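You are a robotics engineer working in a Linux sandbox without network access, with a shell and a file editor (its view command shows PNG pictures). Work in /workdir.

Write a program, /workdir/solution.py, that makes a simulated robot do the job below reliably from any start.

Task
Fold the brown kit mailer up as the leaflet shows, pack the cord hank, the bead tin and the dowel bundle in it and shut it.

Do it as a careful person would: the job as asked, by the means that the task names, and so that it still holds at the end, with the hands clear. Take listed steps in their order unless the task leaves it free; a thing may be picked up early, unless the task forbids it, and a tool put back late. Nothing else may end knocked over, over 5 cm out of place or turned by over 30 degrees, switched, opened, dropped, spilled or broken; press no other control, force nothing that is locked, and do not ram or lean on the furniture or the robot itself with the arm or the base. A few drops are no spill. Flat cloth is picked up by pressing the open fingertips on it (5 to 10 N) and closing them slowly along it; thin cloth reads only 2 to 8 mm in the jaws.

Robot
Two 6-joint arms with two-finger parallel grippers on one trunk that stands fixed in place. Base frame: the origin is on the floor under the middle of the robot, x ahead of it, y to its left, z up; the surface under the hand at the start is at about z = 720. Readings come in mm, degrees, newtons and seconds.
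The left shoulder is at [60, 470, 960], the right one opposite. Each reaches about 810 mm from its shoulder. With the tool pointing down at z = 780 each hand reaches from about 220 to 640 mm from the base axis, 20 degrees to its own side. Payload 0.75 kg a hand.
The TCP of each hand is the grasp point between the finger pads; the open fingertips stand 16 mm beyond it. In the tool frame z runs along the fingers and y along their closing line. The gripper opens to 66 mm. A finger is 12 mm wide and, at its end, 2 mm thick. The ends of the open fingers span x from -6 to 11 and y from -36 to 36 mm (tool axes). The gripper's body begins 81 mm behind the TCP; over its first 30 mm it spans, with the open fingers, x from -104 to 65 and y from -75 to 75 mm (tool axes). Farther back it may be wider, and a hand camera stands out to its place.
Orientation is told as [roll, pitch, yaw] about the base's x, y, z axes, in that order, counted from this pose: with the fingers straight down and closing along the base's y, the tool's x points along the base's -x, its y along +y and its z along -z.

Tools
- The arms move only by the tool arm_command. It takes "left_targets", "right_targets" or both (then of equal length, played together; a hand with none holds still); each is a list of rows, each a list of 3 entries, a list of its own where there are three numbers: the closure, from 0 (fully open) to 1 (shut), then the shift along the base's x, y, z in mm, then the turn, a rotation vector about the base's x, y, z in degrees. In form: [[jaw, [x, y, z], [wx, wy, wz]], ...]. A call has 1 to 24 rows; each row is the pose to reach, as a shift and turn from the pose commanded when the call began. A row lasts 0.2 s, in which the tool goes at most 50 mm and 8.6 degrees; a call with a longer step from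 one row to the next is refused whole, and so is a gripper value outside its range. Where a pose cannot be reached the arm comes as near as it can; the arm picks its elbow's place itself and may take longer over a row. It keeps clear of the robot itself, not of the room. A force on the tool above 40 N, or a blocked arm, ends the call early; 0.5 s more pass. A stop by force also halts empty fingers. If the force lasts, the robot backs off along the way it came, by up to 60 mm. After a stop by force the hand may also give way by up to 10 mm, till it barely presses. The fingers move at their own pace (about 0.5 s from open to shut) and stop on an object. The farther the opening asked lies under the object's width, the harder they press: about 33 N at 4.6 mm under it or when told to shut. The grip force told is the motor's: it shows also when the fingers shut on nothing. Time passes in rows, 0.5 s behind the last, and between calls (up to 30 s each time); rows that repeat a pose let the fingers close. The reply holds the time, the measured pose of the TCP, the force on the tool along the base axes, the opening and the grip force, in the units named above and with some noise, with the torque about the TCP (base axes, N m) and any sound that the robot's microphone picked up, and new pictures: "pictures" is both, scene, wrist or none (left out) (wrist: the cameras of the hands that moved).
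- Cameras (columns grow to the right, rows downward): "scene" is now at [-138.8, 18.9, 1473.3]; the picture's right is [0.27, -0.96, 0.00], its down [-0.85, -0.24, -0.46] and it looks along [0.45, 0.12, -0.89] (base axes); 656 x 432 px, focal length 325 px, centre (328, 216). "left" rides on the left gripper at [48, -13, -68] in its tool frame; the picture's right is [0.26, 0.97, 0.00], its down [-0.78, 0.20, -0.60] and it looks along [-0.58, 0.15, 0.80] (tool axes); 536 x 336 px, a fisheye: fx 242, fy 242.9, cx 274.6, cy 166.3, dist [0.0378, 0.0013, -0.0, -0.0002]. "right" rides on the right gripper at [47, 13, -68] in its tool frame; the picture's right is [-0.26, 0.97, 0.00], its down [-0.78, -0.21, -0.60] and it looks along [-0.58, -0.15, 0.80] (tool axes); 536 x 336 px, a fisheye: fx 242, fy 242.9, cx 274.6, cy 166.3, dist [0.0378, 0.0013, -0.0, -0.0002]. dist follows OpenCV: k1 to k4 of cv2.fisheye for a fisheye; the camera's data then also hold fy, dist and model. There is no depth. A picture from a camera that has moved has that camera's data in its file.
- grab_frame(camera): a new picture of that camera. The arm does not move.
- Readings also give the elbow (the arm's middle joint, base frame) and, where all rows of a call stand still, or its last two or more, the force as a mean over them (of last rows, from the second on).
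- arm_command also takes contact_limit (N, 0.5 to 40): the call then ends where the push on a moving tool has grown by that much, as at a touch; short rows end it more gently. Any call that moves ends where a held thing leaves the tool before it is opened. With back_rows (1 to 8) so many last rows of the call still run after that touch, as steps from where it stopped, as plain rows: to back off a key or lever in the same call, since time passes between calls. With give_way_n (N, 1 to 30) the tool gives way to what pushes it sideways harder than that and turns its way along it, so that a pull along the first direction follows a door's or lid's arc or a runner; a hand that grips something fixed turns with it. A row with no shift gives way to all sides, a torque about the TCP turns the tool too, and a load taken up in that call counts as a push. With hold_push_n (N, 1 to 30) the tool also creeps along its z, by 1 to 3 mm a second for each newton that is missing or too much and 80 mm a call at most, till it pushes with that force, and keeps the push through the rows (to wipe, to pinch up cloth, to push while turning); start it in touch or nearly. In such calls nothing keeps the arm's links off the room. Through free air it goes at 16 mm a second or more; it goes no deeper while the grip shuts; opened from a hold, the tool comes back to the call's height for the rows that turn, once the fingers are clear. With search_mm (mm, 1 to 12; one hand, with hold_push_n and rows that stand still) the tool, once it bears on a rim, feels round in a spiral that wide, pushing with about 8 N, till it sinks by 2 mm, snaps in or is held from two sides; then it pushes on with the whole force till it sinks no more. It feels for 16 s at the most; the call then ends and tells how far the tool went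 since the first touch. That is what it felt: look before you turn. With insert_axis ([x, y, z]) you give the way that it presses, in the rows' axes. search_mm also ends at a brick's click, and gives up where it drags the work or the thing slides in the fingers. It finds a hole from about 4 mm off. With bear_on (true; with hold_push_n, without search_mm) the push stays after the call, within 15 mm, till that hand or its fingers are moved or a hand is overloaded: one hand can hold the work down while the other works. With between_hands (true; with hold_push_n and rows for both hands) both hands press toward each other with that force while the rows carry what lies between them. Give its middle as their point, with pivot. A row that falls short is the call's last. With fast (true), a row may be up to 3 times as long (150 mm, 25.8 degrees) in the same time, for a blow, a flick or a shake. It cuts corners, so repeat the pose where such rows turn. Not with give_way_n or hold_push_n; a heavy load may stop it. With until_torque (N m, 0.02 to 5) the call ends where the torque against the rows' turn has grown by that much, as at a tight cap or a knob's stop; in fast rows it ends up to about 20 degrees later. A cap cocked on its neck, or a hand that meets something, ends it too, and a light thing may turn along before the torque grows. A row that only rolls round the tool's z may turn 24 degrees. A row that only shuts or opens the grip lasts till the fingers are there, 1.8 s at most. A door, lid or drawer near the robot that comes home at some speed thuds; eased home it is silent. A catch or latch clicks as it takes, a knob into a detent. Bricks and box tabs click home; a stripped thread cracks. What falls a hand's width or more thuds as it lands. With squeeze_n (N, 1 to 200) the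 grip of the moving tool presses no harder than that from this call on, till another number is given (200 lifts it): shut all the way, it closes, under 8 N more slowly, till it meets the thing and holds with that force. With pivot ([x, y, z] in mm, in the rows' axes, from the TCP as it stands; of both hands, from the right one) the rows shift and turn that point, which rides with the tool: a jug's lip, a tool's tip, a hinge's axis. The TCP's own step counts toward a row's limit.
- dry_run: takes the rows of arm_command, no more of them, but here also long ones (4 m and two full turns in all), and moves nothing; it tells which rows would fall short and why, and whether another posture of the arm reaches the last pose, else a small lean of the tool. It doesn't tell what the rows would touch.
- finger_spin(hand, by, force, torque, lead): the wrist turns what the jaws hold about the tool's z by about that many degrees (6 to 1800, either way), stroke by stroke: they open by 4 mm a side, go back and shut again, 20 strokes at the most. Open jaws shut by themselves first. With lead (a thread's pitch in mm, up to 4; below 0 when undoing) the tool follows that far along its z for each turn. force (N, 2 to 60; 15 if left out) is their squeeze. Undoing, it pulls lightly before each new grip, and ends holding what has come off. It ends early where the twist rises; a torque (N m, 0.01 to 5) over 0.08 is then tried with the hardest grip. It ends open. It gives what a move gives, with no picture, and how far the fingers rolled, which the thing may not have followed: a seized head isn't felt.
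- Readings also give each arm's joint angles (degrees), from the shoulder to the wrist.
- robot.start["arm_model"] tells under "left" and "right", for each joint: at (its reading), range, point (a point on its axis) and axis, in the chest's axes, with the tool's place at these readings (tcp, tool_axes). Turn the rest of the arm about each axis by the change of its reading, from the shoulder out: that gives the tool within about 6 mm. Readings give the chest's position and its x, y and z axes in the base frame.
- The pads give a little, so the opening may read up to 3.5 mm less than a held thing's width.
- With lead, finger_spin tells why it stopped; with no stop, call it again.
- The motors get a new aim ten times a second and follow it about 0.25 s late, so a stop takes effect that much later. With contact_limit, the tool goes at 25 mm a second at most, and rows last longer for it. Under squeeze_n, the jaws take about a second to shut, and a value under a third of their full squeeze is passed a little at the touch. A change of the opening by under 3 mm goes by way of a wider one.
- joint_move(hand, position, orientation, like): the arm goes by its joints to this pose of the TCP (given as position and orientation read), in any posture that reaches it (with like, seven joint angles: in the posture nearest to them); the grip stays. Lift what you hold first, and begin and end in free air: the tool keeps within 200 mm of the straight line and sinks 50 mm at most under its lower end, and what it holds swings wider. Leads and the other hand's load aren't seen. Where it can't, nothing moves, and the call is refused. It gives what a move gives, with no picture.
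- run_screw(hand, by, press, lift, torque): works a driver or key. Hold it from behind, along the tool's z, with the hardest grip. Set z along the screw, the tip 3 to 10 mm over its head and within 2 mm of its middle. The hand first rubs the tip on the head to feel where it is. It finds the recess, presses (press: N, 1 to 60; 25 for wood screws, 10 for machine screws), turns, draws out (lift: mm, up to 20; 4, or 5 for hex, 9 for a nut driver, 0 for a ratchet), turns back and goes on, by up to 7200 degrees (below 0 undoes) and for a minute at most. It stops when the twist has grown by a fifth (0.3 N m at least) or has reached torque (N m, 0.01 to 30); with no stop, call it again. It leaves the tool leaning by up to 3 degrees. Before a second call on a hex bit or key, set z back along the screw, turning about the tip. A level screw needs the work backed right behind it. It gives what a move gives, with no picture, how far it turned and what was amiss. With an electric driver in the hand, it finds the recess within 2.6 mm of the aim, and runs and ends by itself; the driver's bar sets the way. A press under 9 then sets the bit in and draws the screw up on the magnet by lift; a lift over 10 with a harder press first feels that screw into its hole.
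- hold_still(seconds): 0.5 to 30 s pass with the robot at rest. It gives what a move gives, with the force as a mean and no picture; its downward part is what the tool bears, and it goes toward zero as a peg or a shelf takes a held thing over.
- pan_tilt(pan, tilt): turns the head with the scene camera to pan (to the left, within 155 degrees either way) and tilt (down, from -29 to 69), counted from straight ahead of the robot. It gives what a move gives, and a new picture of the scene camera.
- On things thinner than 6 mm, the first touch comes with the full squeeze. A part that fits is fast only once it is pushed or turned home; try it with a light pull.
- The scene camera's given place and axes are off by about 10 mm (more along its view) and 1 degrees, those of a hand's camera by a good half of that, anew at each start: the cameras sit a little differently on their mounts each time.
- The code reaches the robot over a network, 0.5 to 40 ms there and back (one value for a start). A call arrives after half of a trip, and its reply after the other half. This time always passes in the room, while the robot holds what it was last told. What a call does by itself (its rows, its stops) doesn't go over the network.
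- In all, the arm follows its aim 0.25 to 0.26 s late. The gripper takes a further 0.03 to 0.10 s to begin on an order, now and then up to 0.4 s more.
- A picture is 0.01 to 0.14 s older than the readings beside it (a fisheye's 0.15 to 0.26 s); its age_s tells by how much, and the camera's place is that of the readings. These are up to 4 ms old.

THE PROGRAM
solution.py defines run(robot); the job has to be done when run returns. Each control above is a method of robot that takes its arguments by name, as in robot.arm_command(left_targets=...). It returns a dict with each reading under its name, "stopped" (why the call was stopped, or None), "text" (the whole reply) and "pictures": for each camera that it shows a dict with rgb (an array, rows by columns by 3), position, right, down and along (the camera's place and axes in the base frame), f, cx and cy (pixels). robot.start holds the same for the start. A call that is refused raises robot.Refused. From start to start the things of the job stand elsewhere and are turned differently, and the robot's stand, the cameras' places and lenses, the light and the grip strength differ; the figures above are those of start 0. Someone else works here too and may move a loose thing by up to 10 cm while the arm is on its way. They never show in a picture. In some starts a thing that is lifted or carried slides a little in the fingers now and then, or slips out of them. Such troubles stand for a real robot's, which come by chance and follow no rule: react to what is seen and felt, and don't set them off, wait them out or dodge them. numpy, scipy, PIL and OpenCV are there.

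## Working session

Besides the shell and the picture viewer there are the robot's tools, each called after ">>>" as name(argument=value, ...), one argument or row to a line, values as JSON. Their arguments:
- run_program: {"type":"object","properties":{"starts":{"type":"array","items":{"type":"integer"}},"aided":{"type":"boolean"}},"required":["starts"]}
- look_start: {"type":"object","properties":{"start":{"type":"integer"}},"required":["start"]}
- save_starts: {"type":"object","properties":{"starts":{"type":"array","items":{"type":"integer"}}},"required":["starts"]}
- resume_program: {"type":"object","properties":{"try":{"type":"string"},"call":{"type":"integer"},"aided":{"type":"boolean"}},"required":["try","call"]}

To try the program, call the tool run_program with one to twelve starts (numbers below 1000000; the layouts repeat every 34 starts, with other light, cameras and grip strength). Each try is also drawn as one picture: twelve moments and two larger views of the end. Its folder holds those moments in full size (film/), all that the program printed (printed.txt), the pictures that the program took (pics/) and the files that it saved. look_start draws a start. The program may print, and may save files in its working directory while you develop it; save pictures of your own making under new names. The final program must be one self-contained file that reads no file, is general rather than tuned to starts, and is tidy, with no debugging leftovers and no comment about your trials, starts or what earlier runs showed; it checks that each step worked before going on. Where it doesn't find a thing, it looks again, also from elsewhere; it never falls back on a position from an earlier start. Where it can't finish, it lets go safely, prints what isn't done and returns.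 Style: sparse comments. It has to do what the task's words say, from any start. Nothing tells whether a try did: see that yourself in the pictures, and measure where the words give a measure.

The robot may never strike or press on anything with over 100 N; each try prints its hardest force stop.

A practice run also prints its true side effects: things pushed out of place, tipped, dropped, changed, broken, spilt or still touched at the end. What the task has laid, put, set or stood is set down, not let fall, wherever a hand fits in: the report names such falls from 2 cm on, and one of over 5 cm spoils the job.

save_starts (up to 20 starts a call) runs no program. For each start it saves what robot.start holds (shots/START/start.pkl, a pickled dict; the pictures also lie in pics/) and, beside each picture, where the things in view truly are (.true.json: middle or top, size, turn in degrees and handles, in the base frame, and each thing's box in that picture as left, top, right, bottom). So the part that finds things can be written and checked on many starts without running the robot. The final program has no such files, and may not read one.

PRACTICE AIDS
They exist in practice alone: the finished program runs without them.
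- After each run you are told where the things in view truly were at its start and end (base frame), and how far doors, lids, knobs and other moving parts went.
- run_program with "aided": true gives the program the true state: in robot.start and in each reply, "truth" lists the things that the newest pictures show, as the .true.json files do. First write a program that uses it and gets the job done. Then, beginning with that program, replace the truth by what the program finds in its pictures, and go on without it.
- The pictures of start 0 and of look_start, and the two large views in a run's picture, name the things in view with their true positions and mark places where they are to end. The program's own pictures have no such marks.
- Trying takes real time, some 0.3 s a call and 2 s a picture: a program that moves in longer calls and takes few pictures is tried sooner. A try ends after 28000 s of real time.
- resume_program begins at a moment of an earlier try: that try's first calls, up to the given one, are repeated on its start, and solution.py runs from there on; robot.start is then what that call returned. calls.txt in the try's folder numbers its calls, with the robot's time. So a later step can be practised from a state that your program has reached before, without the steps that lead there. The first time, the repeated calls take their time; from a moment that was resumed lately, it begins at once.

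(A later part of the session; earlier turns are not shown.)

>>> run_program(
  starts=[341,344,347,351,354,357,363,369],
  aided=true,
)

```text
start 341: the program ran to its end; ended at 934 s after 360 calls; force stops 0; side effects: kit hank was dropped, not set down; cord hank was let fall 13 cm into its place; picture: runs/093_start341/film.png
truly, at the start (base frame, mm): brown kit mailer middle [379.0, -1.0, 721.0], turned -58.0 degrees; cord hank middle [491.0, 312.0, 730.0], turned -153.0 degrees; brown kit mailer inside top [382.0, 1.0, 723.0], turned -58.0 degrees; bead tin middle [321.0, 296.0, 730.0], turned -82.0 degrees; dowel bundle middle [547.0, -303.0, 728.0], turned 34.0 degrees; brown kit mailer left back ear middle [388.0, 139.0, 721.0], turned to 0.0 degrees (shut 90.0, open 0.0); brown kit mailer right front ear middle [370.0, -140.0, 721.0], turned to -0.0 degrees (shut 90.0, open 0.0); brown kit mailer left wall top middle [297.0, 130.0, 721.0], turned to 0.0 degrees (shut 90.0, open 0.0); brown kit mailer left lid wing middle [464.0, 174.0, 721.0], turned to 0.0 degrees (shut 90.0, open 0.0); brown kit mailer left inner wall middle [280.0, 157.0, 721.0], turned to 0.0 degrees (shut 90.0, open 0.0); brown kit mailer left outer wall middle [314.0, 103.0, 721.0], turned to -0.0 degrees (shut 90.0, open 0.0); brown kit mailer front wall middle [309.0, -45.0, 721.0], turned to 0.0 degrees (shut 90.0, open 0.0); brown kit mailer right outer wall middle [444.0, -105.0, 721.0], turned to -0.0 degrees (shut 90.0, open 0.0); brown kit mailer right wall top middle [461.0, -132.0, 721.0], turned to 0.0 degrees (shut 90.0, open 0.0); brown kit mailer back wall middle [449.0, 43.0, 721.0], turned to -0.0 degrees (shut 90.0, open 0.0); brown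 kit mailer right inner wall middle [478.0, -159.0, 721.0], turned to 0.0 degrees (shut 90.0, open 0.0)
truly, at the end (base frame, mm): brown kit mailer middle [396.0, -4.0, 721.0], turned -89.0 degrees; cord hank middle [375.0, 23.0, 743.0], turned 91.0 degrees; brown kit mailer inside top [400.0, -4.0, 723.0], turned -89.0 degrees; bead tin middle [321.0, 296.0, 730.0], turned -82.0 degrees; dowel bundle middle [547.0, -303.0, 728.0], turned 34.0 degrees; brown kit mailer right lid wing middle [463.0, -106.0, 832.0], turned to -2.4 degrees (shut 90.0, open 0.0); brown kit mailer left lid wing middle [457.0, 100.0, 832.0], turned to 0.4 degrees (shut 90.0, open 0.0); brown kit mailer right wall top middle [398.0, -94.0, 779.0], turned to 90.6 degrees (shut 90.0, open 0.0); brown kit mailer left wall top middle [394.0, 86.0, 779.0], turned to 91.2 degrees (shut 90.0, open 0.0); brown kit mailer right front ear middle [365.0, -95.0, 751.0], turned to 89.4 degrees (shut 90.0, open 0.0); brown kit mailer right outer wall middle [398.0, -98.0, 751.0], turned to 89.5 degrees (shut 90.0, open 0.0); brown kit mailer tuck flap middle [466.0, -3.0, 909.0], turned to 0.1 degrees (shut 90.0, open 0.0); brown kit mailer right inner wall middle [398.0, -91.0, 751.0], turned to 88.7 degrees (shut 90.0, open 0.0); brown kit mailer left front ear middle [361.0, 85.0, 751.0], turned to 89.4 degrees (shut 90.0, open 0.0); brown kit mailer left outer wall middle [394.0, 89.0, 751.0], turned to 89.5 degrees (shut 90.0, open 0.0); brown kit mailer right back ear middle [431.0, -94.0, 751.0], turned to 89.4 degrees (shut 90.0, open 0.0)
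truly, parts that move: brown kit mailer left back ear turns from 90 (shut) to 0 (open) degrees: 0 at the start, -20.4 to 144.7 on the way, 89.4 at the end; brown kit mailer right front ear turns from 90 (shut) to 0 (open) degrees: -0 at the start, -8.9 to 151.2 on the way, 89.4 at the end; brown kit mailer left wall top turns from 90 (shut) to 0 (open) degrees: 0 at the start, -0.9 to 93.2 on the way, 91.2 at the end; brown kit mailer left lid wing turns from 90 (shut) to 0 (open) degrees: 0 at the start, 0 to 0.4 on the way, 0.4 at the end; brown kit mailer left inner wall turns from 90 (shut) to 0 (open) degrees: 0 at the start, 0 to 109.4 on the way, 88.1 at the end; brown kit mailer left outer wall turns from 90 (shut) to 0 (open) degrees: -0 at the start, -0.5 to 91.1 on the way, 89.5 at the end; brown kit mailer front wall turns from 90 (shut) to 0 (open) degrees: 0 at the start, 0 to 140.1 on the way, 84.6 at the end; brown kit mailer right outer wall turns from 90 (shut) to 0 (open) degrees: -0 at the start, -1.2 to 90.7 on the way, 89.5 at the end

start 344: the program ran to its end; ended at 1408 s after 577 calls; force stops 0; side effects: none; picture: runs/093_start344/film.png
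truly, at the start (base frame, mm): brown kit mailer middle [348.0, -2.0, 721.0], turned -82.0 degrees; cord hank middle [635.0, 168.0, 730.0], turned 73.0 degrees; brown kit mailer inside top [352.0, -1.0, 723.0], turned -82.0 degrees; bead tin middle [604.0, 278.0, 730.0], turned 96.0 degrees; dowel bundle middle [568.0, -299.0, 728.0], turned 166.0 degrees; brown kit mailer right wall top middle [371.0, -155.0, 721.0], turned to 0.0 degrees (shut 90.0, open 0.0); brown kit mailer right inner wall middle [375.0, -186.0, 721.0], turned to 0.0 degrees (shut 90.0, open 0.0); brown kit mailer right outer wall middle [366.0, -123.0, 721.0], turned to -0.0 degrees (shut 90.0, open 0.0); brown kit mailer right back ear middle [445.0, -102.0, 721.0], turned to 0.0 degrees (shut 90.0, open 0.0); brown kit mailer right front ear middle [284.0, -126.0, 721.0], turned to -0.0 degrees (shut 90.0, open 0.0); brown kit mailer right lid wing middle [526.0, -79.0, 721.0], turned to 0.0 degrees (shut 90.0, open 0.0); brown kit mailer back wall middle [430.0, 11.0, 721.0], turned to -0.0 degrees (shut 90.0, open 0.0); brown kit mailer front wall middle [266.0, -14.0, 721.0], turned to 0.0 degrees (shut 90.0, open 0.0); brown kit mailer lid middle [510.0, 23.0, 721.0], turned to -0.0 degrees (shut 90.0, open 0.0); brown kit mailer tuck flap middle [587.0, 34.0, 721.0], turned to -0.0 degrees (shut 90.0, open 0.0); brown kit mailer left back ear middle [412.0, 123.0, 721.0], turned to 0.0 degrees (shut 90.0, open 0.0)
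truly, at the end (base frame, mm): brown kit mailer left wall top middle [409.0, 60.0, 779.0], turned to 93.5 degrees (shut 90.0, open 0.0); brown kit mailer right wall top middle [399.0, -120.0, 780.0], turned to 89.4 degrees (shut 90.0, open 0.0); brown kit mailer left front ear middle [376.0, 61.0, 751.0], turned to 89.4 degrees (shut 90.0, open 0.0); brown kit mailer right front ear middle [366.0, -119.0, 751.0], turned to 89.4 degrees (shut 90.0, open 0.0); brown kit mailer left outer wall middle [409.0, 63.0, 751.0], turned to 89.5 degrees (shut 90.0, open 0.0); brown kit mailer left lid wing middle [409.0, 50.0, 756.0], turned to 93.7 degrees (shut 90.0, open 0.0); brown kit mailer right outer wall middle [399.0, -124.0, 751.0], turned to 89.5 degrees (shut 90.0, open 0.0); brown kit mailer right lid wing middle [400.0, -112.0, 756.0], turned to 91.6 degrees (shut 90.0, open 0.0); brown kit mailer left inner wall middle [408.0, 56.0, 751.0], turned to 85.8 degrees (shut 90.0, open 0.0); brown kit mailer right inner wall middle [399.0, -117.0, 751.0], turned to 89.9 degrees (shut 90.0, open 0.0); brown kit mailer lid middle [404.0, -30.0, 777.0], turned to 91.3 degrees (shut 90.0, open 0.0); brown kit mailer front wall middle [347.0, -27.0, 750.0], turned to 84.8 degrees (shut 90.0, open 0.0); brown kit mailer tuck flap middle [352.0, -28.0, 749.0], turned to 88.2 degrees (shut 90.0, open 0.0); brown kit mailer back wall middle [457.0, -33.0, 751.0], turned to 91.3 degrees (shut 90.0, open 0.0); yellow cord peg middle [427.0, 317.0, 730.0], turned -90.0 degrees; yellow swag cord middle [339.0, 385.0, 724.0]
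truly, parts that move: brown kit mailer right wall top turns from 90 (shut) to 0 (open) degrees: 0 at the start, -0.8 to 95.2 on the way, 89.4 at the end; brown kit mailer right inner wall turns from 90 (shut) to 0 (open) degrees: 0 at the start, 0 to 109.4 on the way, 89.9 at the end; brown kit mailer right outer wall turns from 90 (shut) to 0 (open) degrees: -0 at the start, -8.5 to 90.6 on the way, 89.5 at the end; brown kit mailer right back ear turns from 90 (shut) to 0 (open) degrees: 0 at the start, -19.6 to 142.4 on the way, 89.4 at the end; brown kit mailer right front ear turns from 90 (shut) to 0 (open) degrees: -0 at the start, -21.8 to 155.9 on the way, 89.4 at the end; brown kit mailer right lid wing turns from 90 (shut) to 0 (open) degrees: 0 at the start, -14.6 to 154.5 on the way, 91.6 at the end; brown kit mailer back wall turns from 90 (shut) to 0 (open) degrees: -0 at the start, -0 to 99.7 on the way, 91.3 at the end; brown kit mailer front wall turns from 90 (shut) to 0 (open) degrees: 0 at the start, 0 to 145.5 on the way, 84.8 at the end

start 347: the program ran to its end; ended at 1306 s after 554 calls; force stops 0; side effects: kit beads was dropped, not set down; bead tin was let fall 8 cm into its place; picture: runs/093_start347/film.png
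truly, at the start (base frame, mm): brown kit mailer middle [307.0, -37.0, 721.0], turned -80.0 degrees; cord hank middle [456.0, 221.0, 730.0], turned -76.0 degrees; brown kit mailer inside top [311.0, -36.0, 723.0], turned -80.0 degrees; bead tin middle [360.0, 311.0, 730.0], turned 70.0 degrees; dowel bundle middle [448.0, -257.0, 728.0], turned 89.0 degrees; brown kit mailer back wall middle [388.0, -22.0, 721.0], turned to -0.0 degrees (shut 90.0, open 0.0); brown kit mailer right outer wall middle [328.0, -157.0, 721.0], turned to -0.0 degrees (shut 90.0, open 0.0); brown kit mailer right back ear middle [407.0, -134.0, 721.0], turned to 0.0 degrees (shut 90.0, open 0.0); brown kit mailer right wall top middle [334.0, -189.0, 721.0], turned to 0.0 degrees (shut 90.0, open 0.0); brown kit mailer front wall middle [225.0, -51.0, 721.0], turned to 0.0 degrees (shut 90.0, open 0.0); brown kit mailer left back ear middle [367.0, 89.0, 721.0], turned to 0.0 degrees (shut 90.0, open 0.0); brown kit mailer right front ear middle [246.0, -163.0, 721.0], turned to -0.0 degrees (shut 90.0, open 0.0); brown kit mailer left lid wing middle [451.0, 94.0, 721.0], turned to 0.0 degrees (shut 90.0, open 0.0); brown kit mailer left inner wall middle [274.0, 147.0, 721.0], turned to 0.0 degrees (shut 90.0, open 0.0); brown kit mailer right inner wall middle [339.0, -220.0, 721.0], turned to 0.0 degrees (shut 90.0, open 0.0); brown kit mailer lid middle [469.0, -8.0, 721.0], turned to -0.0 degrees (shut 90.0, open 0.0)
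truly, at the end (base frame, mm): brown kit mailer right wall top middle [407.0, -124.0, 780.0], turned to 88.1 degrees (shut 90.0, open 0.0); brown kit mailer left wall top middle [409.0, 57.0, 779.0], turned to 90.6 degrees (shut 90.0, open 0.0); brown kit mailer right front ear middle [374.0, -123.0, 751.0], turned to 89.4 degrees (shut 90.0, open 0.0); brown kit mailer left front ear middle [376.0, 57.0, 751.0], turned to 89.4 degrees (shut 90.0, open 0.0); brown kit mailer right outer wall middle [407.0, -127.0, 751.0], turned to 89.5 degrees (shut 90.0, open 0.0); brown kit mailer right lid wing middle [408.0, -115.0, 756.0], turned to 91.7 degrees (shut 90.0, open 0.0); brown kit mailer right inner wall middle [407.0, -120.0, 751.0], turned to 91.2 degrees (shut 90.0, open 0.0); brown kit mailer left lid wing middle [409.0, 48.0, 756.0], turned to 92.2 degrees (shut 90.0, open 0.0); brown kit mailer left outer wall middle [409.0, 60.0, 751.0], turned to 89.5 degrees (shut 90.0, open 0.0); brown kit mailer left inner wall middle [409.0, 53.0, 751.0], turned to 88.7 degrees (shut 90.0, open 0.0); brown kit mailer lid middle [408.0, -34.0, 777.0], turned to 91.2 degrees (shut 90.0, open 0.0); brown kit mailer front wall middle [352.0, -33.0, 750.0], turned to 85.2 degrees (shut 90.0, open 0.0); brown kit mailer tuck flap middle [356.0, -33.0, 749.0], turned to 88.2 degrees (shut 90.0, open 0.0); brown kit mailer back wall middle [461.0, -34.0, 751.0], turned to 91.3 degrees (shut 90.0, open 0.0); yellow cord peg middle [327.0, 367.0, 730.0], turned -90.0 degrees; yellow swag cord middle [239.0, 435.0, 724.0]
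truly, parts that move: brown kit mailer back wall turns from 90 (shut) to 0 (open) degrees: -0 at the start, -0 to 93 on the way, 91.3 at the end; brown kit mailer right outer wall turns from 90 (shut) to 0 (open) degrees: -0 at the start, -1.4 to 90.5 on the way, 89.5 at the end; brown kit mailer right back ear turns from 90 (shut) to 0 (open) degrees: 0 at the start, -17.7 to 143 on the way, 89.4 at the end; brown kit mailer right wall top turns from 90 (shut) to 0 (open) degrees: 0 at the start, -0.8 to 97.5 on the way, 88.1 at the end; brown kit mailer front wall turns from 90 (shut) to 0 (open) degrees: 0 at the start, 0 to 145 on the way, 85.2 at the end; brown kit mailer left back ear turns from 90 (shut) to 0 (open) degrees: 0 at the start, -17.7 to 145 on the way, 89.5 at the end; brown kit mailer right front ear turns from 90 (shut) to 0 (open) degrees: -0 at the start, -20.4 to 150.6 on the way, 89.4 at the end; brown kit mailer left lid wing turns from 90 (shut) to 0 (open) degrees: 0 at the start, -2 to 155.6 on the way, 92.2 at the end

start 351: the program ran to its end; ended at 1046 s after 441 calls; force stops 1, the hardest at 40 N; side effects: kit hank was dropped, not set down; kit beads was dropped, not set down; kit dowels was dropped, not set down; cord hank was let fall 8 cm into its place; bead tin was let fall 8 cm into its place; dowel bundle was let fall 5 cm into its place; picture: runs/093_start351/film.png
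truly, at the start (base frame, mm): brown kit mailer middle [282.0, 123.0, 721.0], turned -98.0 degrees; cord hank middle [538.0, 281.0, 730.0], turned -85.0 degrees; brown kit mailer inside top [286.0, 123.0, 723.0], turned -98.0 degrees; bead tin middle [443.0, 304.0, 730.0], turned -135.0 degrees; dowel bundle middle [408.0, -199.0, 728.0], turned 103.0 degrees; brown kit mailer left inner wall middle [306.0, 308.0, 721.0], turned to 0.0 degrees (shut 90.0, open 0.0); brown kit mailer left wall top middle [302.0, 277.0, 721.0], turned to 0.0 degrees (shut 90.0, open 0.0); yellow cord peg middle [327.0, 417.0, 730.0], turned -90.0 degrees; brown kit mailer left back ear middle [378.0, 225.0, 721.0], turned to 0.0 degrees (shut 90.0, open 0.0); brown kit mailer left outer wall middle [298.0, 245.0, 721.0], turned to -0.0 degrees (shut 90.0, open 0.0); brown kit mailer right outer wall middle [266.0, 2.0, 721.0], turned to -0.0 degrees (shut 90.0, open 0.0); brown kit mailer right wall top middle [262.0, -30.0, 721.0], turned to 0.0 degrees (shut 90.0, open 0.0); brown kit mailer right back ear middle [348.0, 0.0, 721.0], turned to 0.0 degrees (shut 90.0, open 0.0); brown kit mailer right inner wall middle [257.0, -62.0, 721.0], turned to 0.0 degrees (shut 90.0, open 0.0); brown kit mailer left lid wing middle [459.0, 204.0, 721.0], turned to 0.0 degrees (shut 90.0, open 0.0); brown kit mailer right front ear middle [186.0, 21.0, 721.0], turned to -0.0 degrees (shut 90.0, open 0.0)
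truly, at the end (base frame, mm): brown kit mailer middle [406.0, -7.0, 721.0], turned -89.0 degrees; cord hank middle [394.0, -29.0, 743.0], turned -89.0 degrees; brown kit mailer inside top [410.0, -7.0, 723.0], turned -89.0 degrees; bead tin middle [379.0, 39.0, 733.0], turned -165.0 degrees; dowel bundle middle [361.0, -10.0, 748.0], turned -88.0 degrees; brown kit mailer right lid wing middle [472.0, -110.0, 832.0], turned to -2.1 degrees (shut 90.0, open 0.0); brown kit mailer left lid wing middle [469.0, 97.0, 832.0], turned to 0.1 degrees (shut 90.0, open 0.0); brown kit mailer right wall top middle [408.0, -98.0, 780.0], turned to 89.8 degrees (shut 90.0, open 0.0); brown kit mailer left wall top middle [405.0, 83.0, 779.0], turned to 93.0 degrees (shut 90.0, open 0.0); brown kit mailer right front ear middle [375.0, -98.0, 751.0], turned to 89.4 degrees (shut 90.0, open 0.0); brown kit mailer right outer wall middle [408.0, -101.0, 751.0], turned to 89.5 degrees (shut 90.0, open 0.0); yellow cord peg middle [327.0, 417.0, 730.0], turned -90.0 degrees; brown kit mailer tuck flap middle [477.0, -6.0, 909.0], turned to 0.1 degrees (shut 90.0, open 0.0); brown kit mailer left front ear middle [373.0, 82.0, 751.0], turned to 89.4 degrees (shut 90.0, open 0.0); brown kit mailer right inner wall middle [408.0, -94.0, 751.0], turned to 89.5 degrees (shut 90.0, open 0.0); brown kit mailer left outer wall middle [405.0, 86.0, 751.0], turned to 89.5 degrees (shut 90.0, open 0.0)
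truly, parts that move: brown kit mailer left inner wall turns from 90 (shut) to 0 (open) degrees: 0 at the start, -0.4 to 109.5 on the way, 86.3 at the end; brown kit mailer left wall top turns from 90 (shut) to 0 (open) degrees: 0 at the start, -0.8 to 94.1 on the way, 93 at the end; brown kit mailer left back ear turns from 90 (shut) to 0 (open) degrees: 0 at the start, -19.6 to 146.9 on the way, 89.4 at the end; brown kit mailer left outer wall turns from 90 (shut) to 0 (open) degrees: -0 at the start, -0.1 to 90.7 on the way, 89.5 at the end; brown kit mailer right outer wall turns from 90 (shut) to 0 (open) degrees: -0 at the start, -1.7 to 90.5 on the way, 89.5 at the end; brown kit mailer right wall top turns from 90 (shut) to 0 (open) degrees: 0 at the start, -0.8 to 98.8 on the way, 89.8 at the end; brown kit mailer right back ear turns from 90 (shut) to 0 (open) degrees: 0 at the start, -19.6 to 148.6 on the way, 89.4 at the end; brown kit mailer right inner wall turns from 90 (shut) to 0 (open) degrees: 0 at the start, 0 to 108.8 on the way, 89.5 at the end

start 354: the program ran to its end; ended at 2195 s after 905 calls; force stops 0; side effects: kit hank was dropped, not set down; cord hank was let fall 8 cm into its place; picture: runs/093_start354/film.png
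truly, at the start (base frame, mm): brown kit mailer middle [343.0, 16.0, 721.0], turned -91.0 degrees; cord hank middle [587.0, 211.0, 730.0], turned -115.0 degrees; brown kit mailer inside top [347.0, 16.0, 723.0], turned -91.0 degrees; bead tin middle [462.0, 215.0, 730.0], turned 17.0 degrees; dowel bundle middle [479.0, -205.0, 728.0], turned -31.0 degrees; brown kit mailer left inner wall middle [347.0, 202.0, 721.0], turned to 0.0 degrees (shut 90.0, open 0.0); brown kit mailer left wall top middle [347.0, 171.0, 721.0], turned to 0.0 degrees (shut 90.0, open 0.0); brown kit mailer right outer wall middle [341.0, -107.0, 721.0], turned to -0.0 degrees (shut 90.0, open 0.0); brown kit mailer left back ear middle [427.0, 128.0, 721.0], turned to 0.0 degrees (shut 90.0, open 0.0); brown kit mailer right wall top middle [340.0, -139.0, 721.0], turned to 0.0 degrees (shut 90.0, open 0.0); brown kit mailer left outer wall middle [346.0, 138.0, 721.0], turned to -0.0 degrees (shut 90.0, open 0.0); brown kit mailer right front ear middle [259.0, -96.0, 721.0], turned to -0.0 degrees (shut 90.0, open 0.0); brown kit mailer right inner wall middle [339.0, -171.0, 721.0], turned to 0.0 degrees (shut 90.0, open 0.0); brown kit mailer right back ear middle [423.0, -99.0, 721.0], turned to 0.0 degrees (shut 90.0, open 0.0); yellow cord peg middle [377.0, 367.0, 730.0], turned -90.0 degrees; brown kit mailer left lid wing middle [511.0, 116.0, 721.0], turned to 0.0 degrees (shut 90.0, open 0.0)
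truly, at the end (base frame, mm): brown kit mailer middle [607.0, 27.0, 721.0], turned -91.0 degrees; cord hank middle [638.0, -12.0, 733.0], turned -89.0 degrees; brown kit mailer inside top [611.0, 27.0, 723.0], turned -91.0 degrees; bead tin middle [639.0, 82.0, 733.0], turned 4.0 degrees; dowel bundle middle [647.0, 14.0, 751.0], turned 88.0 degrees; brown kit mailer right lid wing middle [611.0, -56.0, 792.0], turned to 88.8 degrees (shut 90.0, open 0.0); brown kit mailer right wall top middle [606.0, -64.0, 780.0], turned to 85.1 degrees (shut 90.0, open 0.0); brown kit mailer tuck flap middle [557.0, 27.0, 841.0], turned to 32.3 degrees (shut 90.0, open 0.0); brown kit mailer left lid wing middle [614.0, 109.0, 792.0], turned to 89.3 degrees (shut 90.0, open 0.0); brown kit mailer left wall top middle [609.0, 117.0, 780.0], turned to 85.2 degrees (shut 90.0, open 0.0); brown kit mailer right front ear middle [574.0, -63.0, 750.0], turned to 89.4 degrees (shut 90.0, open 0.0); brown kit mailer left front ear middle [577.0, 117.0, 750.0], turned to 89.4 degrees (shut 90.0, open 0.0); brown kit mailer right outer wall middle [606.0, -67.0, 751.0], turned to 89.5 degrees (shut 90.0, open 0.0); brown kit mailer right inner wall middle [606.0, -60.0, 752.0], turned to 94.1 degrees (shut 90.0, open 0.0); brown kit mailer left outer wall middle [609.0, 120.0, 751.0], turned to 89.5 degrees (shut 90.0, open 0.0); brown kit mailer left inner wall middle [609.0, 113.0, 752.0], turned to 94.1 degrees (shut 90.0, open 0.0)
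truly, parts that move: brown kit mailer left inner wall turns from 90 (shut) to 0 (open) degrees: 0 at the start, 0 to 109 on the way, 94.1 at the end; brown kit mailer left wall top turns from 90 (shut) to 0 (open) degrees: 0 at the start, -0.7 to 93.7 on the way, 85.2 at the end; brown kit mailer right outer wall turns from 90 (shut) to 0 (open) degrees: -0 at the start, -0.8 to 90.8 on the way, 89.5 at the end; brown kit mailer left back ear turns from 90 (shut) to 0 (open) degrees: 0 at the start, -18.2 to 142.5 on the way, 89.5 at the end; brown kit mailer right wall top turns from 90 (shut) to 0 (open) degrees: 0 at the start, -0.8 to 94.5 on the way, 85.1 at the end; brown kit mailer left outer wall turns from 90 (shut) to 0 (open) degrees: -0 at the start, -0.4 to 90.5 on the way, 89.5 at the end; brown kit mailer right front ear turns from 90 (shut) to 0 (open) degrees: -0 at the start, -12.2 to 149.8 on the way, 89.4 at the end; brown kit mailer right inner wall turns from 90 (shut) to 0 (open) degrees: 0 at the start, 0 to 108.9 on the way, 94.1 at the end

start 357: the program ran to its end; ended at 947 s after 390 calls; force stops 0; side effects: kit hank was dropped, not set down; kit beads was dropped, not set down; cord hank was let fall 6 cm into its place; bead tin was let fall 8 cm into its place; picture: runs/093_start357/film.png
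truly, at the start (base frame, mm): brown kit mailer middle [271.0, 4.0, 721.0], turned -67.0 degrees; cord hank middle [519.0, 240.0, 730.0], turned 97.0 degrees; brown kit mailer inside top [274.0, 5.0, 723.0], turned -67.0 degrees; bead tin middle [332.0, 283.0, 730.0], turned 139.0 degrees; dowel bundle middle [396.0, -259.0, 728.0], turned 68.0 degrees; brown kit mailer right inner wall middle [344.0, -168.0, 721.0], turned to 0.0 degrees (shut 90.0, open 0.0); brown kit mailer right wall top middle [332.0, -139.0, 721.0], turned to 0.0 degrees (shut 90.0, open 0.0); brown kit mailer right back ear middle [390.0, -69.0, 721.0], turned to 0.0 degrees (shut 90.0, open 0.0); brown kit mailer right outer wall middle [319.0, -109.0, 721.0], turned to -0.0 degrees (shut 90.0, open 0.0); brown kit mailer right lid wing middle [463.0, -26.0, 721.0], turned to 0.0 degrees (shut 90.0, open 0.0); brown kit mailer right front ear middle [240.0, -133.0, 721.0], turned to -0.0 degrees (shut 90.0, open 0.0); yellow cord peg middle [327.0, 367.0, 730.0], turned -90.0 degrees; brown kit mailer back wall middle [347.0, 36.0, 721.0], turned to -0.0 degrees (shut 90.0, open 0.0); green cord peg middle [492.0, 418.0, 730.0], turned -90.0 degrees; brown kit mailer left lid wing middle [382.0, 164.0, 721.0], turned to 0.0 degrees (shut 90.0, open 0.0); brown kit mailer lid middle [422.0, 68.0, 721.0], turned to -0.0 degrees (shut 90.0, open 0.0)
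truly, at the end (base frame, mm): brown kit mailer middle [397.0, 11.0, 721.0], turned -89.0 degrees; cord hank middle [385.0, -11.0, 743.0], turned 91.0 degrees; brown kit mailer inside top [401.0, 11.0, 723.0], turned -89.0 degrees; bead tin middle [408.0, 161.0, 730.0], turned -150.0 degrees; dowel bundle middle [389.0, -288.0, 728.0], turned -1.0 degrees; brown kit mailer left lid wing middle [460.0, 116.0, 832.0], turned to 0.8 degrees (shut 90.0, open 0.0); brown kit mailer right lid wing middle [466.0, -90.0, 832.0], turned to -2.1 degrees (shut 90.0, open 0.0); brown kit mailer left wall top middle [395.0, 101.0, 780.0], turned to 88.8 degrees (shut 90.0, open 0.0); yellow cord peg middle [327.0, 367.0, 730.0], turned -90.0 degrees; brown kit mailer right wall top middle [400.0, -79.0, 780.0], turned to 89.7 degrees (shut 90.0, open 0.0); brown kit mailer left front ear middle [362.0, 100.0, 751.0], turned to 89.4 degrees (shut 90.0, open 0.0); brown kit mailer tuck flap middle [470.0, 13.0, 909.0], turned to 0.1 degrees (shut 90.0, open 0.0); brown kit mailer left outer wall middle [395.0, 105.0, 751.0], turned to 89.4 degrees (shut 90.0, open 0.0); brown kit mailer left inner wall middle [395.0, 98.0, 751.0], turned to 90.5 degrees (shut 90.0, open 0.0); brown kit mailer left back ear middle [428.0, 102.0, 751.0], turned to 89.4 degrees (shut 90.0, open 0.0); brown kit mailer right front ear middle [366.0, -80.0, 751.0], turned to 89.4 degrees (shut 90.0, open 0.0)
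truly, parts that move: brown kit mailer right inner wall turns from 90 (shut) to 0 (open) degrees: 0 at the start, 0 to 108.5 on the way, 89.6 at the end; brown kit mailer right wall top turns from 90 (shut) to 0 (open) degrees: 0 at the start, -0.9 to 92.1 on the way, 89.7 at the end; brown kit mailer right back ear turns from 90 (shut) to 0 (open) degrees: 0 at the start, -19.9 to 145.4 on the way, 89.4 at the end; brown kit mailer right outer wall turns from 90 (shut) to 0 (open) degrees: -0 at the start, -1.3 to 91.1 on the way, 89.5 at the end; brown kit mailer right lid wing turns from 90 (shut) to 0 (open) degrees: 0 at the start, -16.3 to 39.3 on the way, -2.1 at the end; brown kit mailer right front ear turns from 90 (shut) to 0 (open) degrees: -0 at the start, -11.1 to 154.8 on the way, 89.4 at the end; brown kit mailer back wall turns from 90 (shut) to 0 (open) degrees: -0 at the start, -0 to 94.6 on the way, 84.1 at the end; brown kit mailer left lid wing turns from 90 (shut) to 0 (open) degrees: 0 at the start, 0 to 1 on the way, 0.8 at the end

start 363: the program ran to its end; ended at 908 s after 356 calls; force stops 0; side effects: kit hank was dropped, not set down; cord hank was let fall 15 cm into its place; picture: runs/093_start363/film.png
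truly, at the start (base frame, mm): brown kit mailer middle [282.0, 138.0, 721.0], turned -102.0 degrees; cord hank middle [528.0, 389.0, 730.0], turned 69.0 degrees; brown kit mailer inside top [286.0, 138.0, 723.0], turned -102.0 degrees; bead tin middle [433.0, 296.0, 730.0], turned -180.0 degrees; dowel bundle middle [438.0, -190.0, 728.0], turned 140.0 degrees; brown kit mailer right outer wall middle [256.0, 19.0, 721.0], turned to -0.0 degrees (shut 90.0, open 0.0); brown kit mailer right wall top middle [250.0, -13.0, 721.0], turned to 0.0 degrees (shut 90.0, open 0.0); brown kit mailer right back ear middle [338.0, 11.0, 721.0], turned to 0.0 degrees (shut 90.0, open 0.0); brown kit mailer right inner wall middle [243.0, -44.0, 721.0], turned to 0.0 degrees (shut 90.0, open 0.0); brown kit mailer right front ear middle [178.0, 44.0, 721.0], turned to -0.0 degrees (shut 90.0, open 0.0); brown kit mailer back wall middle [363.0, 121.0, 721.0], turned to -0.0 degrees (shut 90.0, open 0.0); brown kit mailer right lid wing middle [422.0, 4.0, 721.0], turned to 0.0 degrees (shut 90.0, open 0.0); brown kit mailer front wall middle [201.0, 155.0, 721.0], turned to 0.0 degrees (shut 90.0, open 0.0); brown kit mailer lid middle [443.0, 105.0, 721.0], turned to -0.0 degrees (shut 90.0, open 0.0); yellow cord peg middle [327.0, 467.0, 730.0], turned -90.0 degrees; brown kit mailer left back ear middle [385.0, 233.0, 721.0], turned to 0.0 degrees (shut 90.0, open 0.0)
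truly, at the end (base frame, mm): brown kit mailer middle [408.0, 11.0, 721.0], turned -89.0 degrees; cord hank middle [457.0, 204.0, 740.0], turned -11.0 degrees; brown kit mailer inside top [412.0, 11.0, 723.0], turned -89.0 degrees; bead tin middle [431.0, 317.0, 730.0], turned -180.0 degrees; dowel bundle middle [458.0, -295.0, 728.0], turned 179.0 degrees; brown kit mailer left lid wing middle [469.0, 116.0, 832.0], turned to 0.2 degrees (shut 90.0, open 0.0); brown kit mailer right lid wing middle [474.0, -91.0, 832.0], turned to -1.4 degrees (shut 90.0, open 0.0); brown kit mailer left wall top middle [406.0, 102.0, 780.0], turned to 89.0 degrees (shut 90.0, open 0.0); brown kit mailer left front ear middle [373.0, 101.0, 751.0], turned to 89.4 degrees (shut 90.0, open 0.0); brown kit mailer right wall top middle [410.0, -79.0, 780.0], turned to 88.7 degrees (shut 90.0, open 0.0); brown kit mailer tuck flap middle [476.0, 13.0, 909.0], turned to 0.1 degrees (shut 90.0, open 0.0); brown kit mailer left outer wall middle [406.0, 105.0, 751.0], turned to 89.4 degrees (shut 90.0, open 0.0); brown kit mailer left inner wall middle [406.0, 98.0, 751.0], turned to 90.2 degrees (shut 90.0, open 0.0); brown kit mailer left back ear middle [439.0, 102.0, 751.0], turned to 89.4 degrees (shut 90.0, open 0.0); brown kit mailer right front ear middle [376.0, -80.0, 751.0], turned to 89.4 degrees (shut 90.0, open 0.0); brown kit mailer right outer wall middle [410.0, -82.0, 751.0], turned to 89.5 degrees (shut 90.0, open 0.0)
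truly, parts that move: brown kit mailer right outer wall turns from 90 (shut) to 0 (open) degrees: -0 at the start, -1.8 to 91.3 on the way, 89.5 at the end; brown kit mailer right wall top turns from 90 (shut) to 0 (open) degrees: 0 at the start, -0.7 to 89 on the way, 88.7 at the end; brown kit mailer right back ear turns from 90 (shut) to 0 (open) degrees: 0 at the start, -18.5 to 140.2 on the way, 89.4 at the end; brown kit mailer right inner wall turns from 90 (shut) to 0 (open) degrees: 0 at the start, 0 to 109.7 on the way, 90.6 at the end; brown kit mailer right front ear turns from 90 (shut) to 0 (open) degrees: -0 at the start, -5.5 to 151 on the way, 89.4 at the end; brown kit mailer back wall turns from 90 (shut) to 0 (open) degrees: -0 at the start, -0.1 to 99 on the way, 84 at the end; brown kit mailer right lid wing turns from 90 (shut) to 0 (open) degrees: 0 at the start, -11.7 to 29.2 on the way, -1.4 at the end; brown kit mailer front wall turns from 90 (shut) to 0 (open) degrees: 0 at the start, 0 to 138.5 on the way, 84 at the end

start 369: the program ran to its end; ended at 999 s after 402 calls; force stops 0; side effects: kit hank was dropped, not set down; kit beads was dropped, not set down; cord hank was let fall 16 cm into its place; bead tin was let fall 8 cm into its place; picture: runs/093_start369/film.png
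truly, at the start (base frame, mm): brown kit mailer middle [320.0, 11.0, 721.0], turned -120.0 degrees; cord hank middle [424.0, 289.0, 730.0], turned -149.0 degrees; brown kit mailer inside top [324.0, 9.0, 723.0], turned -120.0 degrees; bead tin middle [257.0, 243.0, 730.0], turned -170.0 degrees; dowel bundle middle [370.0, -285.0, 728.0], turned 78.0 degrees; brown kit mailer left inner wall middle [415.0, 172.0, 721.0], turned to 0.0 degrees (shut 90.0, open 0.0); brown kit mailer left wall top middle [398.0, 145.0, 721.0], turned to 0.0 degrees (shut 90.0, open 0.0); brown kit mailer left front ear middle [307.0, 150.0, 721.0], turned to -0.0 degrees (shut 90.0, open 0.0); brown kit mailer left outer wall middle [382.0, 117.0, 721.0], turned to -0.0 degrees (shut 90.0, open 0.0); brown kit mailer right lid wing middle [411.0, -162.0, 721.0], turned to 0.0 degrees (shut 90.0, open 0.0); brown kit mailer right back ear middle [334.0, -129.0, 721.0], turned to 0.0 degrees (shut 90.0, open 0.0); brown kit mailer lid middle [463.0, -72.0, 721.0], turned to -0.0 degrees (shut 90.0, open 0.0); brown kit mailer back wall middle [392.0, -31.0, 721.0], turned to -0.0 degrees (shut 90.0, open 0.0); brown kit mailer tuck flap middle [530.0, -111.0, 721.0], turned to -0.0 degrees (shut 90.0, open 0.0); brown kit mailer left back ear middle [448.0, 68.0, 721.0], turned to 0.0 degrees (shut 90.0, open 0.0); brown kit mailer right outer wall middle [259.0, -95.0, 721.0], turned to -0.0 degrees (shut 90.0, open 0.0)
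truly, at the end (base frame, mm): brown kit mailer middle [396.0, 13.0, 721.0], turned -89.0 degrees; cord hank middle [417.0, -3.0, 733.0], turned -83.0 degrees; brown kit mailer inside top [400.0, 13.0, 723.0], turned -89.0 degrees; bead tin middle [405.0, 51.0, 745.0], turned -128.0 degrees; dowel bundle middle [370.0, -292.0, 728.0], turned -1.0 degrees; brown kit mailer left lid wing middle [458.0, 117.0, 832.0], turned to 0.2 degrees (shut 90.0, open 0.0); brown kit mailer right lid wing middle [462.0, -89.0, 832.0], turned to -1.8 degrees (shut 90.0, open 0.0); brown kit mailer left wall top middle [394.0, 103.0, 779.0], turned to 91.5 degrees (shut 90.0, open 0.0); brown kit mailer left front ear middle [361.0, 103.0, 751.0], turned to 89.4 degrees (shut 90.0, open 0.0); brown kit mailer right wall top middle [397.0, -77.0, 780.0], turned to 88.0 degrees (shut 90.0, open 0.0); brown kit mailer tuck flap middle [466.0, 14.0, 909.0], turned to 0.1 degrees (shut 90.0, open 0.0); brown kit mailer left outer wall middle [394.0, 107.0, 751.0], turned to 89.5 degrees (shut 90.0, open 0.0); brown kit mailer left inner wall middle [394.0, 99.0, 751.0], turned to 87.8 degrees (shut 90.0, open 0.0); yellow cord peg middle [327.0, 417.0, 730.0], turned -90.0 degrees; brown kit mailer left back ear middle [427.0, 104.0, 751.0], turned to 89.4 degrees (shut 90.0, open 0.0); brown kit mailer right front ear middle [364.0, -78.0, 751.0], turned to 89.4 degrees (shut 90.0, open 0.0)
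truly, parts that move: brown kit mailer left inner wall turns from 90 (shut) to 0 (open) degrees: 0 at the start, 0 to 109.4 on the way, 87.8 at the end; brown kit mailer left wall top turns from 90 (shut) to 0 (open) degrees: 0 at the start, -0.9 to 93.9 on the way, 91.5 at the end; brown kit mailer left front ear turns from 90 (shut) to 0 (open) degrees: -0 at the start, -20 to 152.1 on the way, 89.4 at the end; brown kit mailer left outer wall turns from 90 (shut) to 0 (open) degrees: -0 at the start, -0.5 to 90.7 on the way, 89.5 at the end; brown kit mailer right lid wing turns from 90 (shut) to 0 (open) degrees: 0 at the start, -15.9 to 34.3 on the way, -1.8 at the end; brown kit mailer right back ear turns from 90 (shut) to 0 (open) degrees: 0 at the start, -17.6 to 142.1 on the way, 89.4 at the end; brown kit mailer lid turns from 90 (shut) to 0 (open) degrees: -0 at the start, -0.2 to 8.5 on the way, 0.4 at the end; brown kit mailer back wall turns from 90 (shut) to 0 (open) degrees: -0 at the start, -0.1 to 95.3 on the way, 84.7 at the end
```

```bash
cd /workdir && cp tmp/final_092.py solution.py && wc -l solution.py src/* && diff -rq src src_092; grep -E 'LET GO|BREAK|PRINT|GAVE|CRASH' runs/093_*/out.txt | cut -c1-260
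```

```text
  1955 solution.py
   276 src/a_geom.py
   105 src/b_view.py
   171 src/c_blank.py
    79 src/c_panels.py
   209 src/c_see.py
    84 src/c_things.py
   221 src/d_bench.py
   469 src/e_fold.py
   184 src/f_pack.py
   157 src/g_job.py
  3910 total
runs/093_start341/out.txt:PRINT lift the lid: a flap slid off the right fingertip
runs/093_start341/out.txt:LET GO cord hank [-18.3  13.6 156.9]
runs/093_start341/out.txt:PRINT pack the cord hank: let go
runs/093_start341/out.txt:GAVE UP the cord hank is not to be seen
runs/093_start344/out.txt:LET GO cord hank [ 41.6 249.5 139.7]
runs/093_start344/out.txt:PRINT pack the cord hank: let go
runs/093_start344/out.txt:LET GO bead tin [ -1.1 257.6 164.8]
runs/093_start344/out.txt:PRINT pack the bead tin: let go
runs/093_start344/out.txt:LET GO dowel bundle [  55.1 -245.9  151.8]
runs/093_start344/out.txt:PRINT pack the dowel bundle: let go
runs/093_start344/out.txt:BREAK OFF 42
runs/093_start344/out.txt:PRINT shut the lid: broken off
runs/093_start347/out.txt:LET GO cord hank [ 16.1 245.7 155.4]
runs/093_start347/out.txt:PRINT pack the cord hank: let go
runs/093_start347/out.txt:LET GO bead tin [-17.2  48.   96.2]
runs/093_start347/out.txt:PRINT pack the bead tin: let go
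runs/093_start347/out.txt:LET GO dowel bundle [ -30.6 -250.8  169.8]
runs/093_start347/out.txt:PRINT pack the dowel bundle: let go
runs/093_start347/out.txt:BREAK OFF 55
runs/093_start347/out.txt:PRINT shut the lid: broken off
runs/093_start351/out.txt:PRINT slide the mailer into place: stopped in row 4 (left hand): the force on the tool passed its limit at 40 N (the readings are from after the stop); the commanded pose is now the measured one
runs/093_start351/out.txt:LET GO cord hank [-22.7 -25.4  96.8]
runs/093_start351/out.txt:PRINT pack the cord hank: let go
runs/093_start351/out.txt:LET GO bead tin [-17.2  48.   96.2]
runs/093_start351/out.txt:PRINT pack the bead tin: let go
runs/093_start351/out.txt:LET GO dowel bundle [-28.2  -0.   89.4]
runs/093_start351/out.txt:PRINT pack the dowel bundle: let go
runs/093_start351/out.txt:GAVE UP the dowel bundle is not to be seen
runs/093_start354/out.txt:LET GO cord hank [-22.7 -25.   96.8]
runs/093_start354/out.txt:PRINT pack the cord hank: let go
runs/093_start354/out.txt:LET GO bead tin [ 59.8 304.2 117. ]
runs/093_start354/out.txt:PRINT pack the bead tin: let go
runs/093_start354/out.txt:LET GO dowel bundle [ -30.2 -250.2  170. ]
runs/093_start354/out.txt:PRINT pack the dowel bundle: let go
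runs/093_start354/out.txt:BREAK OFF 20
runs/093_start354/out.txt:PRINT shut the lid: broken off
runs/093_start354/out.txt:PRINT slide the mailer into place: the fingers missed the front wall
runs/093_start354/out.txt:PRINT slide the mailer into place: the fingers missed the front wall
runs/093_start354/out.txt:PRINT slide the mailer into place: a place is out of the left hand's reach
runs/093_start354/out.txt:PRINT slide the mailer into place: the fingers missed the front wall
runs/093_start354/out.txt:PRINT slide the mailer into place: the fingers missed the front wall
runs/093_start354/out.txt:PRINT slide the mailer into place: a place is out of the right hand's reach
runs/093_start354/out.txt:PRINT slide the mailer into place: a place is out of the left hand's reach
runs/093_start354/out.txt:PRINT fold the tuck flap: a place is out of the left hand's reach
runs/093_start354/out.txt:PRINT slide the mailer into place: a place is out of the right hand's reach
runs/093_start354/out.txt:PRINT slide the mailer into place: the fingers missed the front wall
runs/093_start354/out.txt:PRINT slide the mailer into place: a place is out of the right hand's reach
runs/093_start354/out.txt:PRINT fold the tuck flap: a place is out of the left hand's reach
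runs/093_start354/out.txt:PRINT slide the mailer into place: a place is out of the left hand's reach
runs/093_start354/out.txt:PRINT slide the mailer into place: a place is out of the right hand's reach
runs/093_start354/out.txt:PRINT slide the mailer into place: a place is out of the left hand's reach
runs/093_start354/out.txt:PRINT fold the tuck flap: a place is out of the left hand's reach
runs/093_start354/out.txt:PRINT slide the mailer into place: a place is out of the right hand's reach
runs/093_start354/out.txt:PRINT slide the mailer into place: the fingers missed the front wall
runs/093_start354/out.txt:PRINT slide the mailer into place: the fingers missed the front wall
runs/093_start354/out.txt:PRINT fold the tuck flap: a place is out of the left hand's reach
runs/093_start354/out.txt:PRINT slide the mailer into place: a place is out of the right hand's reach
runs/093_start354/out.txt:PRINT slide the mailer into place: a place is out of the left hand's reach
runs/093_start354/out.txt:PRINT slide the mailer into place: a place is out of the right hand's reach
runs/093_start354/out.txt:PRINT shut the lid: a place is out of the left hand's reach
runs/093_start354/out.txt:PRINT slide the mailer into place: a place is out of the left hand's reach
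runs/093_start354/out.txt:PRINT slide the mailer into place: a place is out of the left hand's reach
runs/093_start354/out.txt:PRINT slide the mailer into place: a place is out of the right hand's reach
runs/093_start354/out.txt:PRINT open the lid again: a place is out of the left hand's reach
runs/093_start354/out.txt:PRINT slide the mailer into place: a place is out of the right hand's reach
runs/093_start354/out.txt:PRINT slide the mailer into place: a place is out of the left hand's reach
runs/093_start354/out.txt:PRINT slide the mailer into place: a place is out of the right hand's reach
runs/093_start354/out.txt:PRINT fold the tuck flap: a place is out of the left hand's reach
runs/093_start354/out.txt:PRINT slide the mailer into place: a place is out of the left hand's reach
runs/093_start354/out.txt:PRINT slide the mailer into place: a place is out of the right hand's reach
runs/093_start354/out.txt:PRINT slide the mailer into place: a place is out of the right hand's reach
runs/093_start354/out.txt:PRINT shut the lid: a place is out of the left hand's reach
runs/093_start354/out.txt:PRINT slide the mailer into place: the fingers missed the front wall
runs/093_start354/out.txt:GAVE UP call cap
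runs/093_start357/out.txt:LET GO cord hank [-22.7 -25.   96.8]
runs/093_start357/out.txt:PRINT pack the cord hank: let go
runs/093_start357/out.txt:LET GO bead tin [ -9.2 111.7  96.2]
runs/093_start357/out.txt:PRINT pack the bead tin: let go
runs/093_start357/out.txt:GAVE UP the bead tin is not to be seen
runs/093_start363/out.txt:PRINT move the dowel bundle out of the way: the dowel bundle is not in the fingers
runs/093_start363/out.txt:LET GO cord hank [ -0.7 118.  174.6]
runs/093_start363/out.txt:PRINT pack the cord hank: let go
runs/093_start363/out.txt:GAVE UP the cord hank is not to be seen
runs/093_start369/out.txt:LET GO cord hank [ -3.4  74.1 170.1]
runs/093_start369/out.txt:PRINT pack the cord hank: let go
runs/093_start369/out.txt:LET GO bead tin [-15.9  78.   97.1]
runs/093_start369/out.txt:PRINT pack the bead tin: let go
runs/093_start369/out.txt:GAVE UP the bead tin is not to be seen
```

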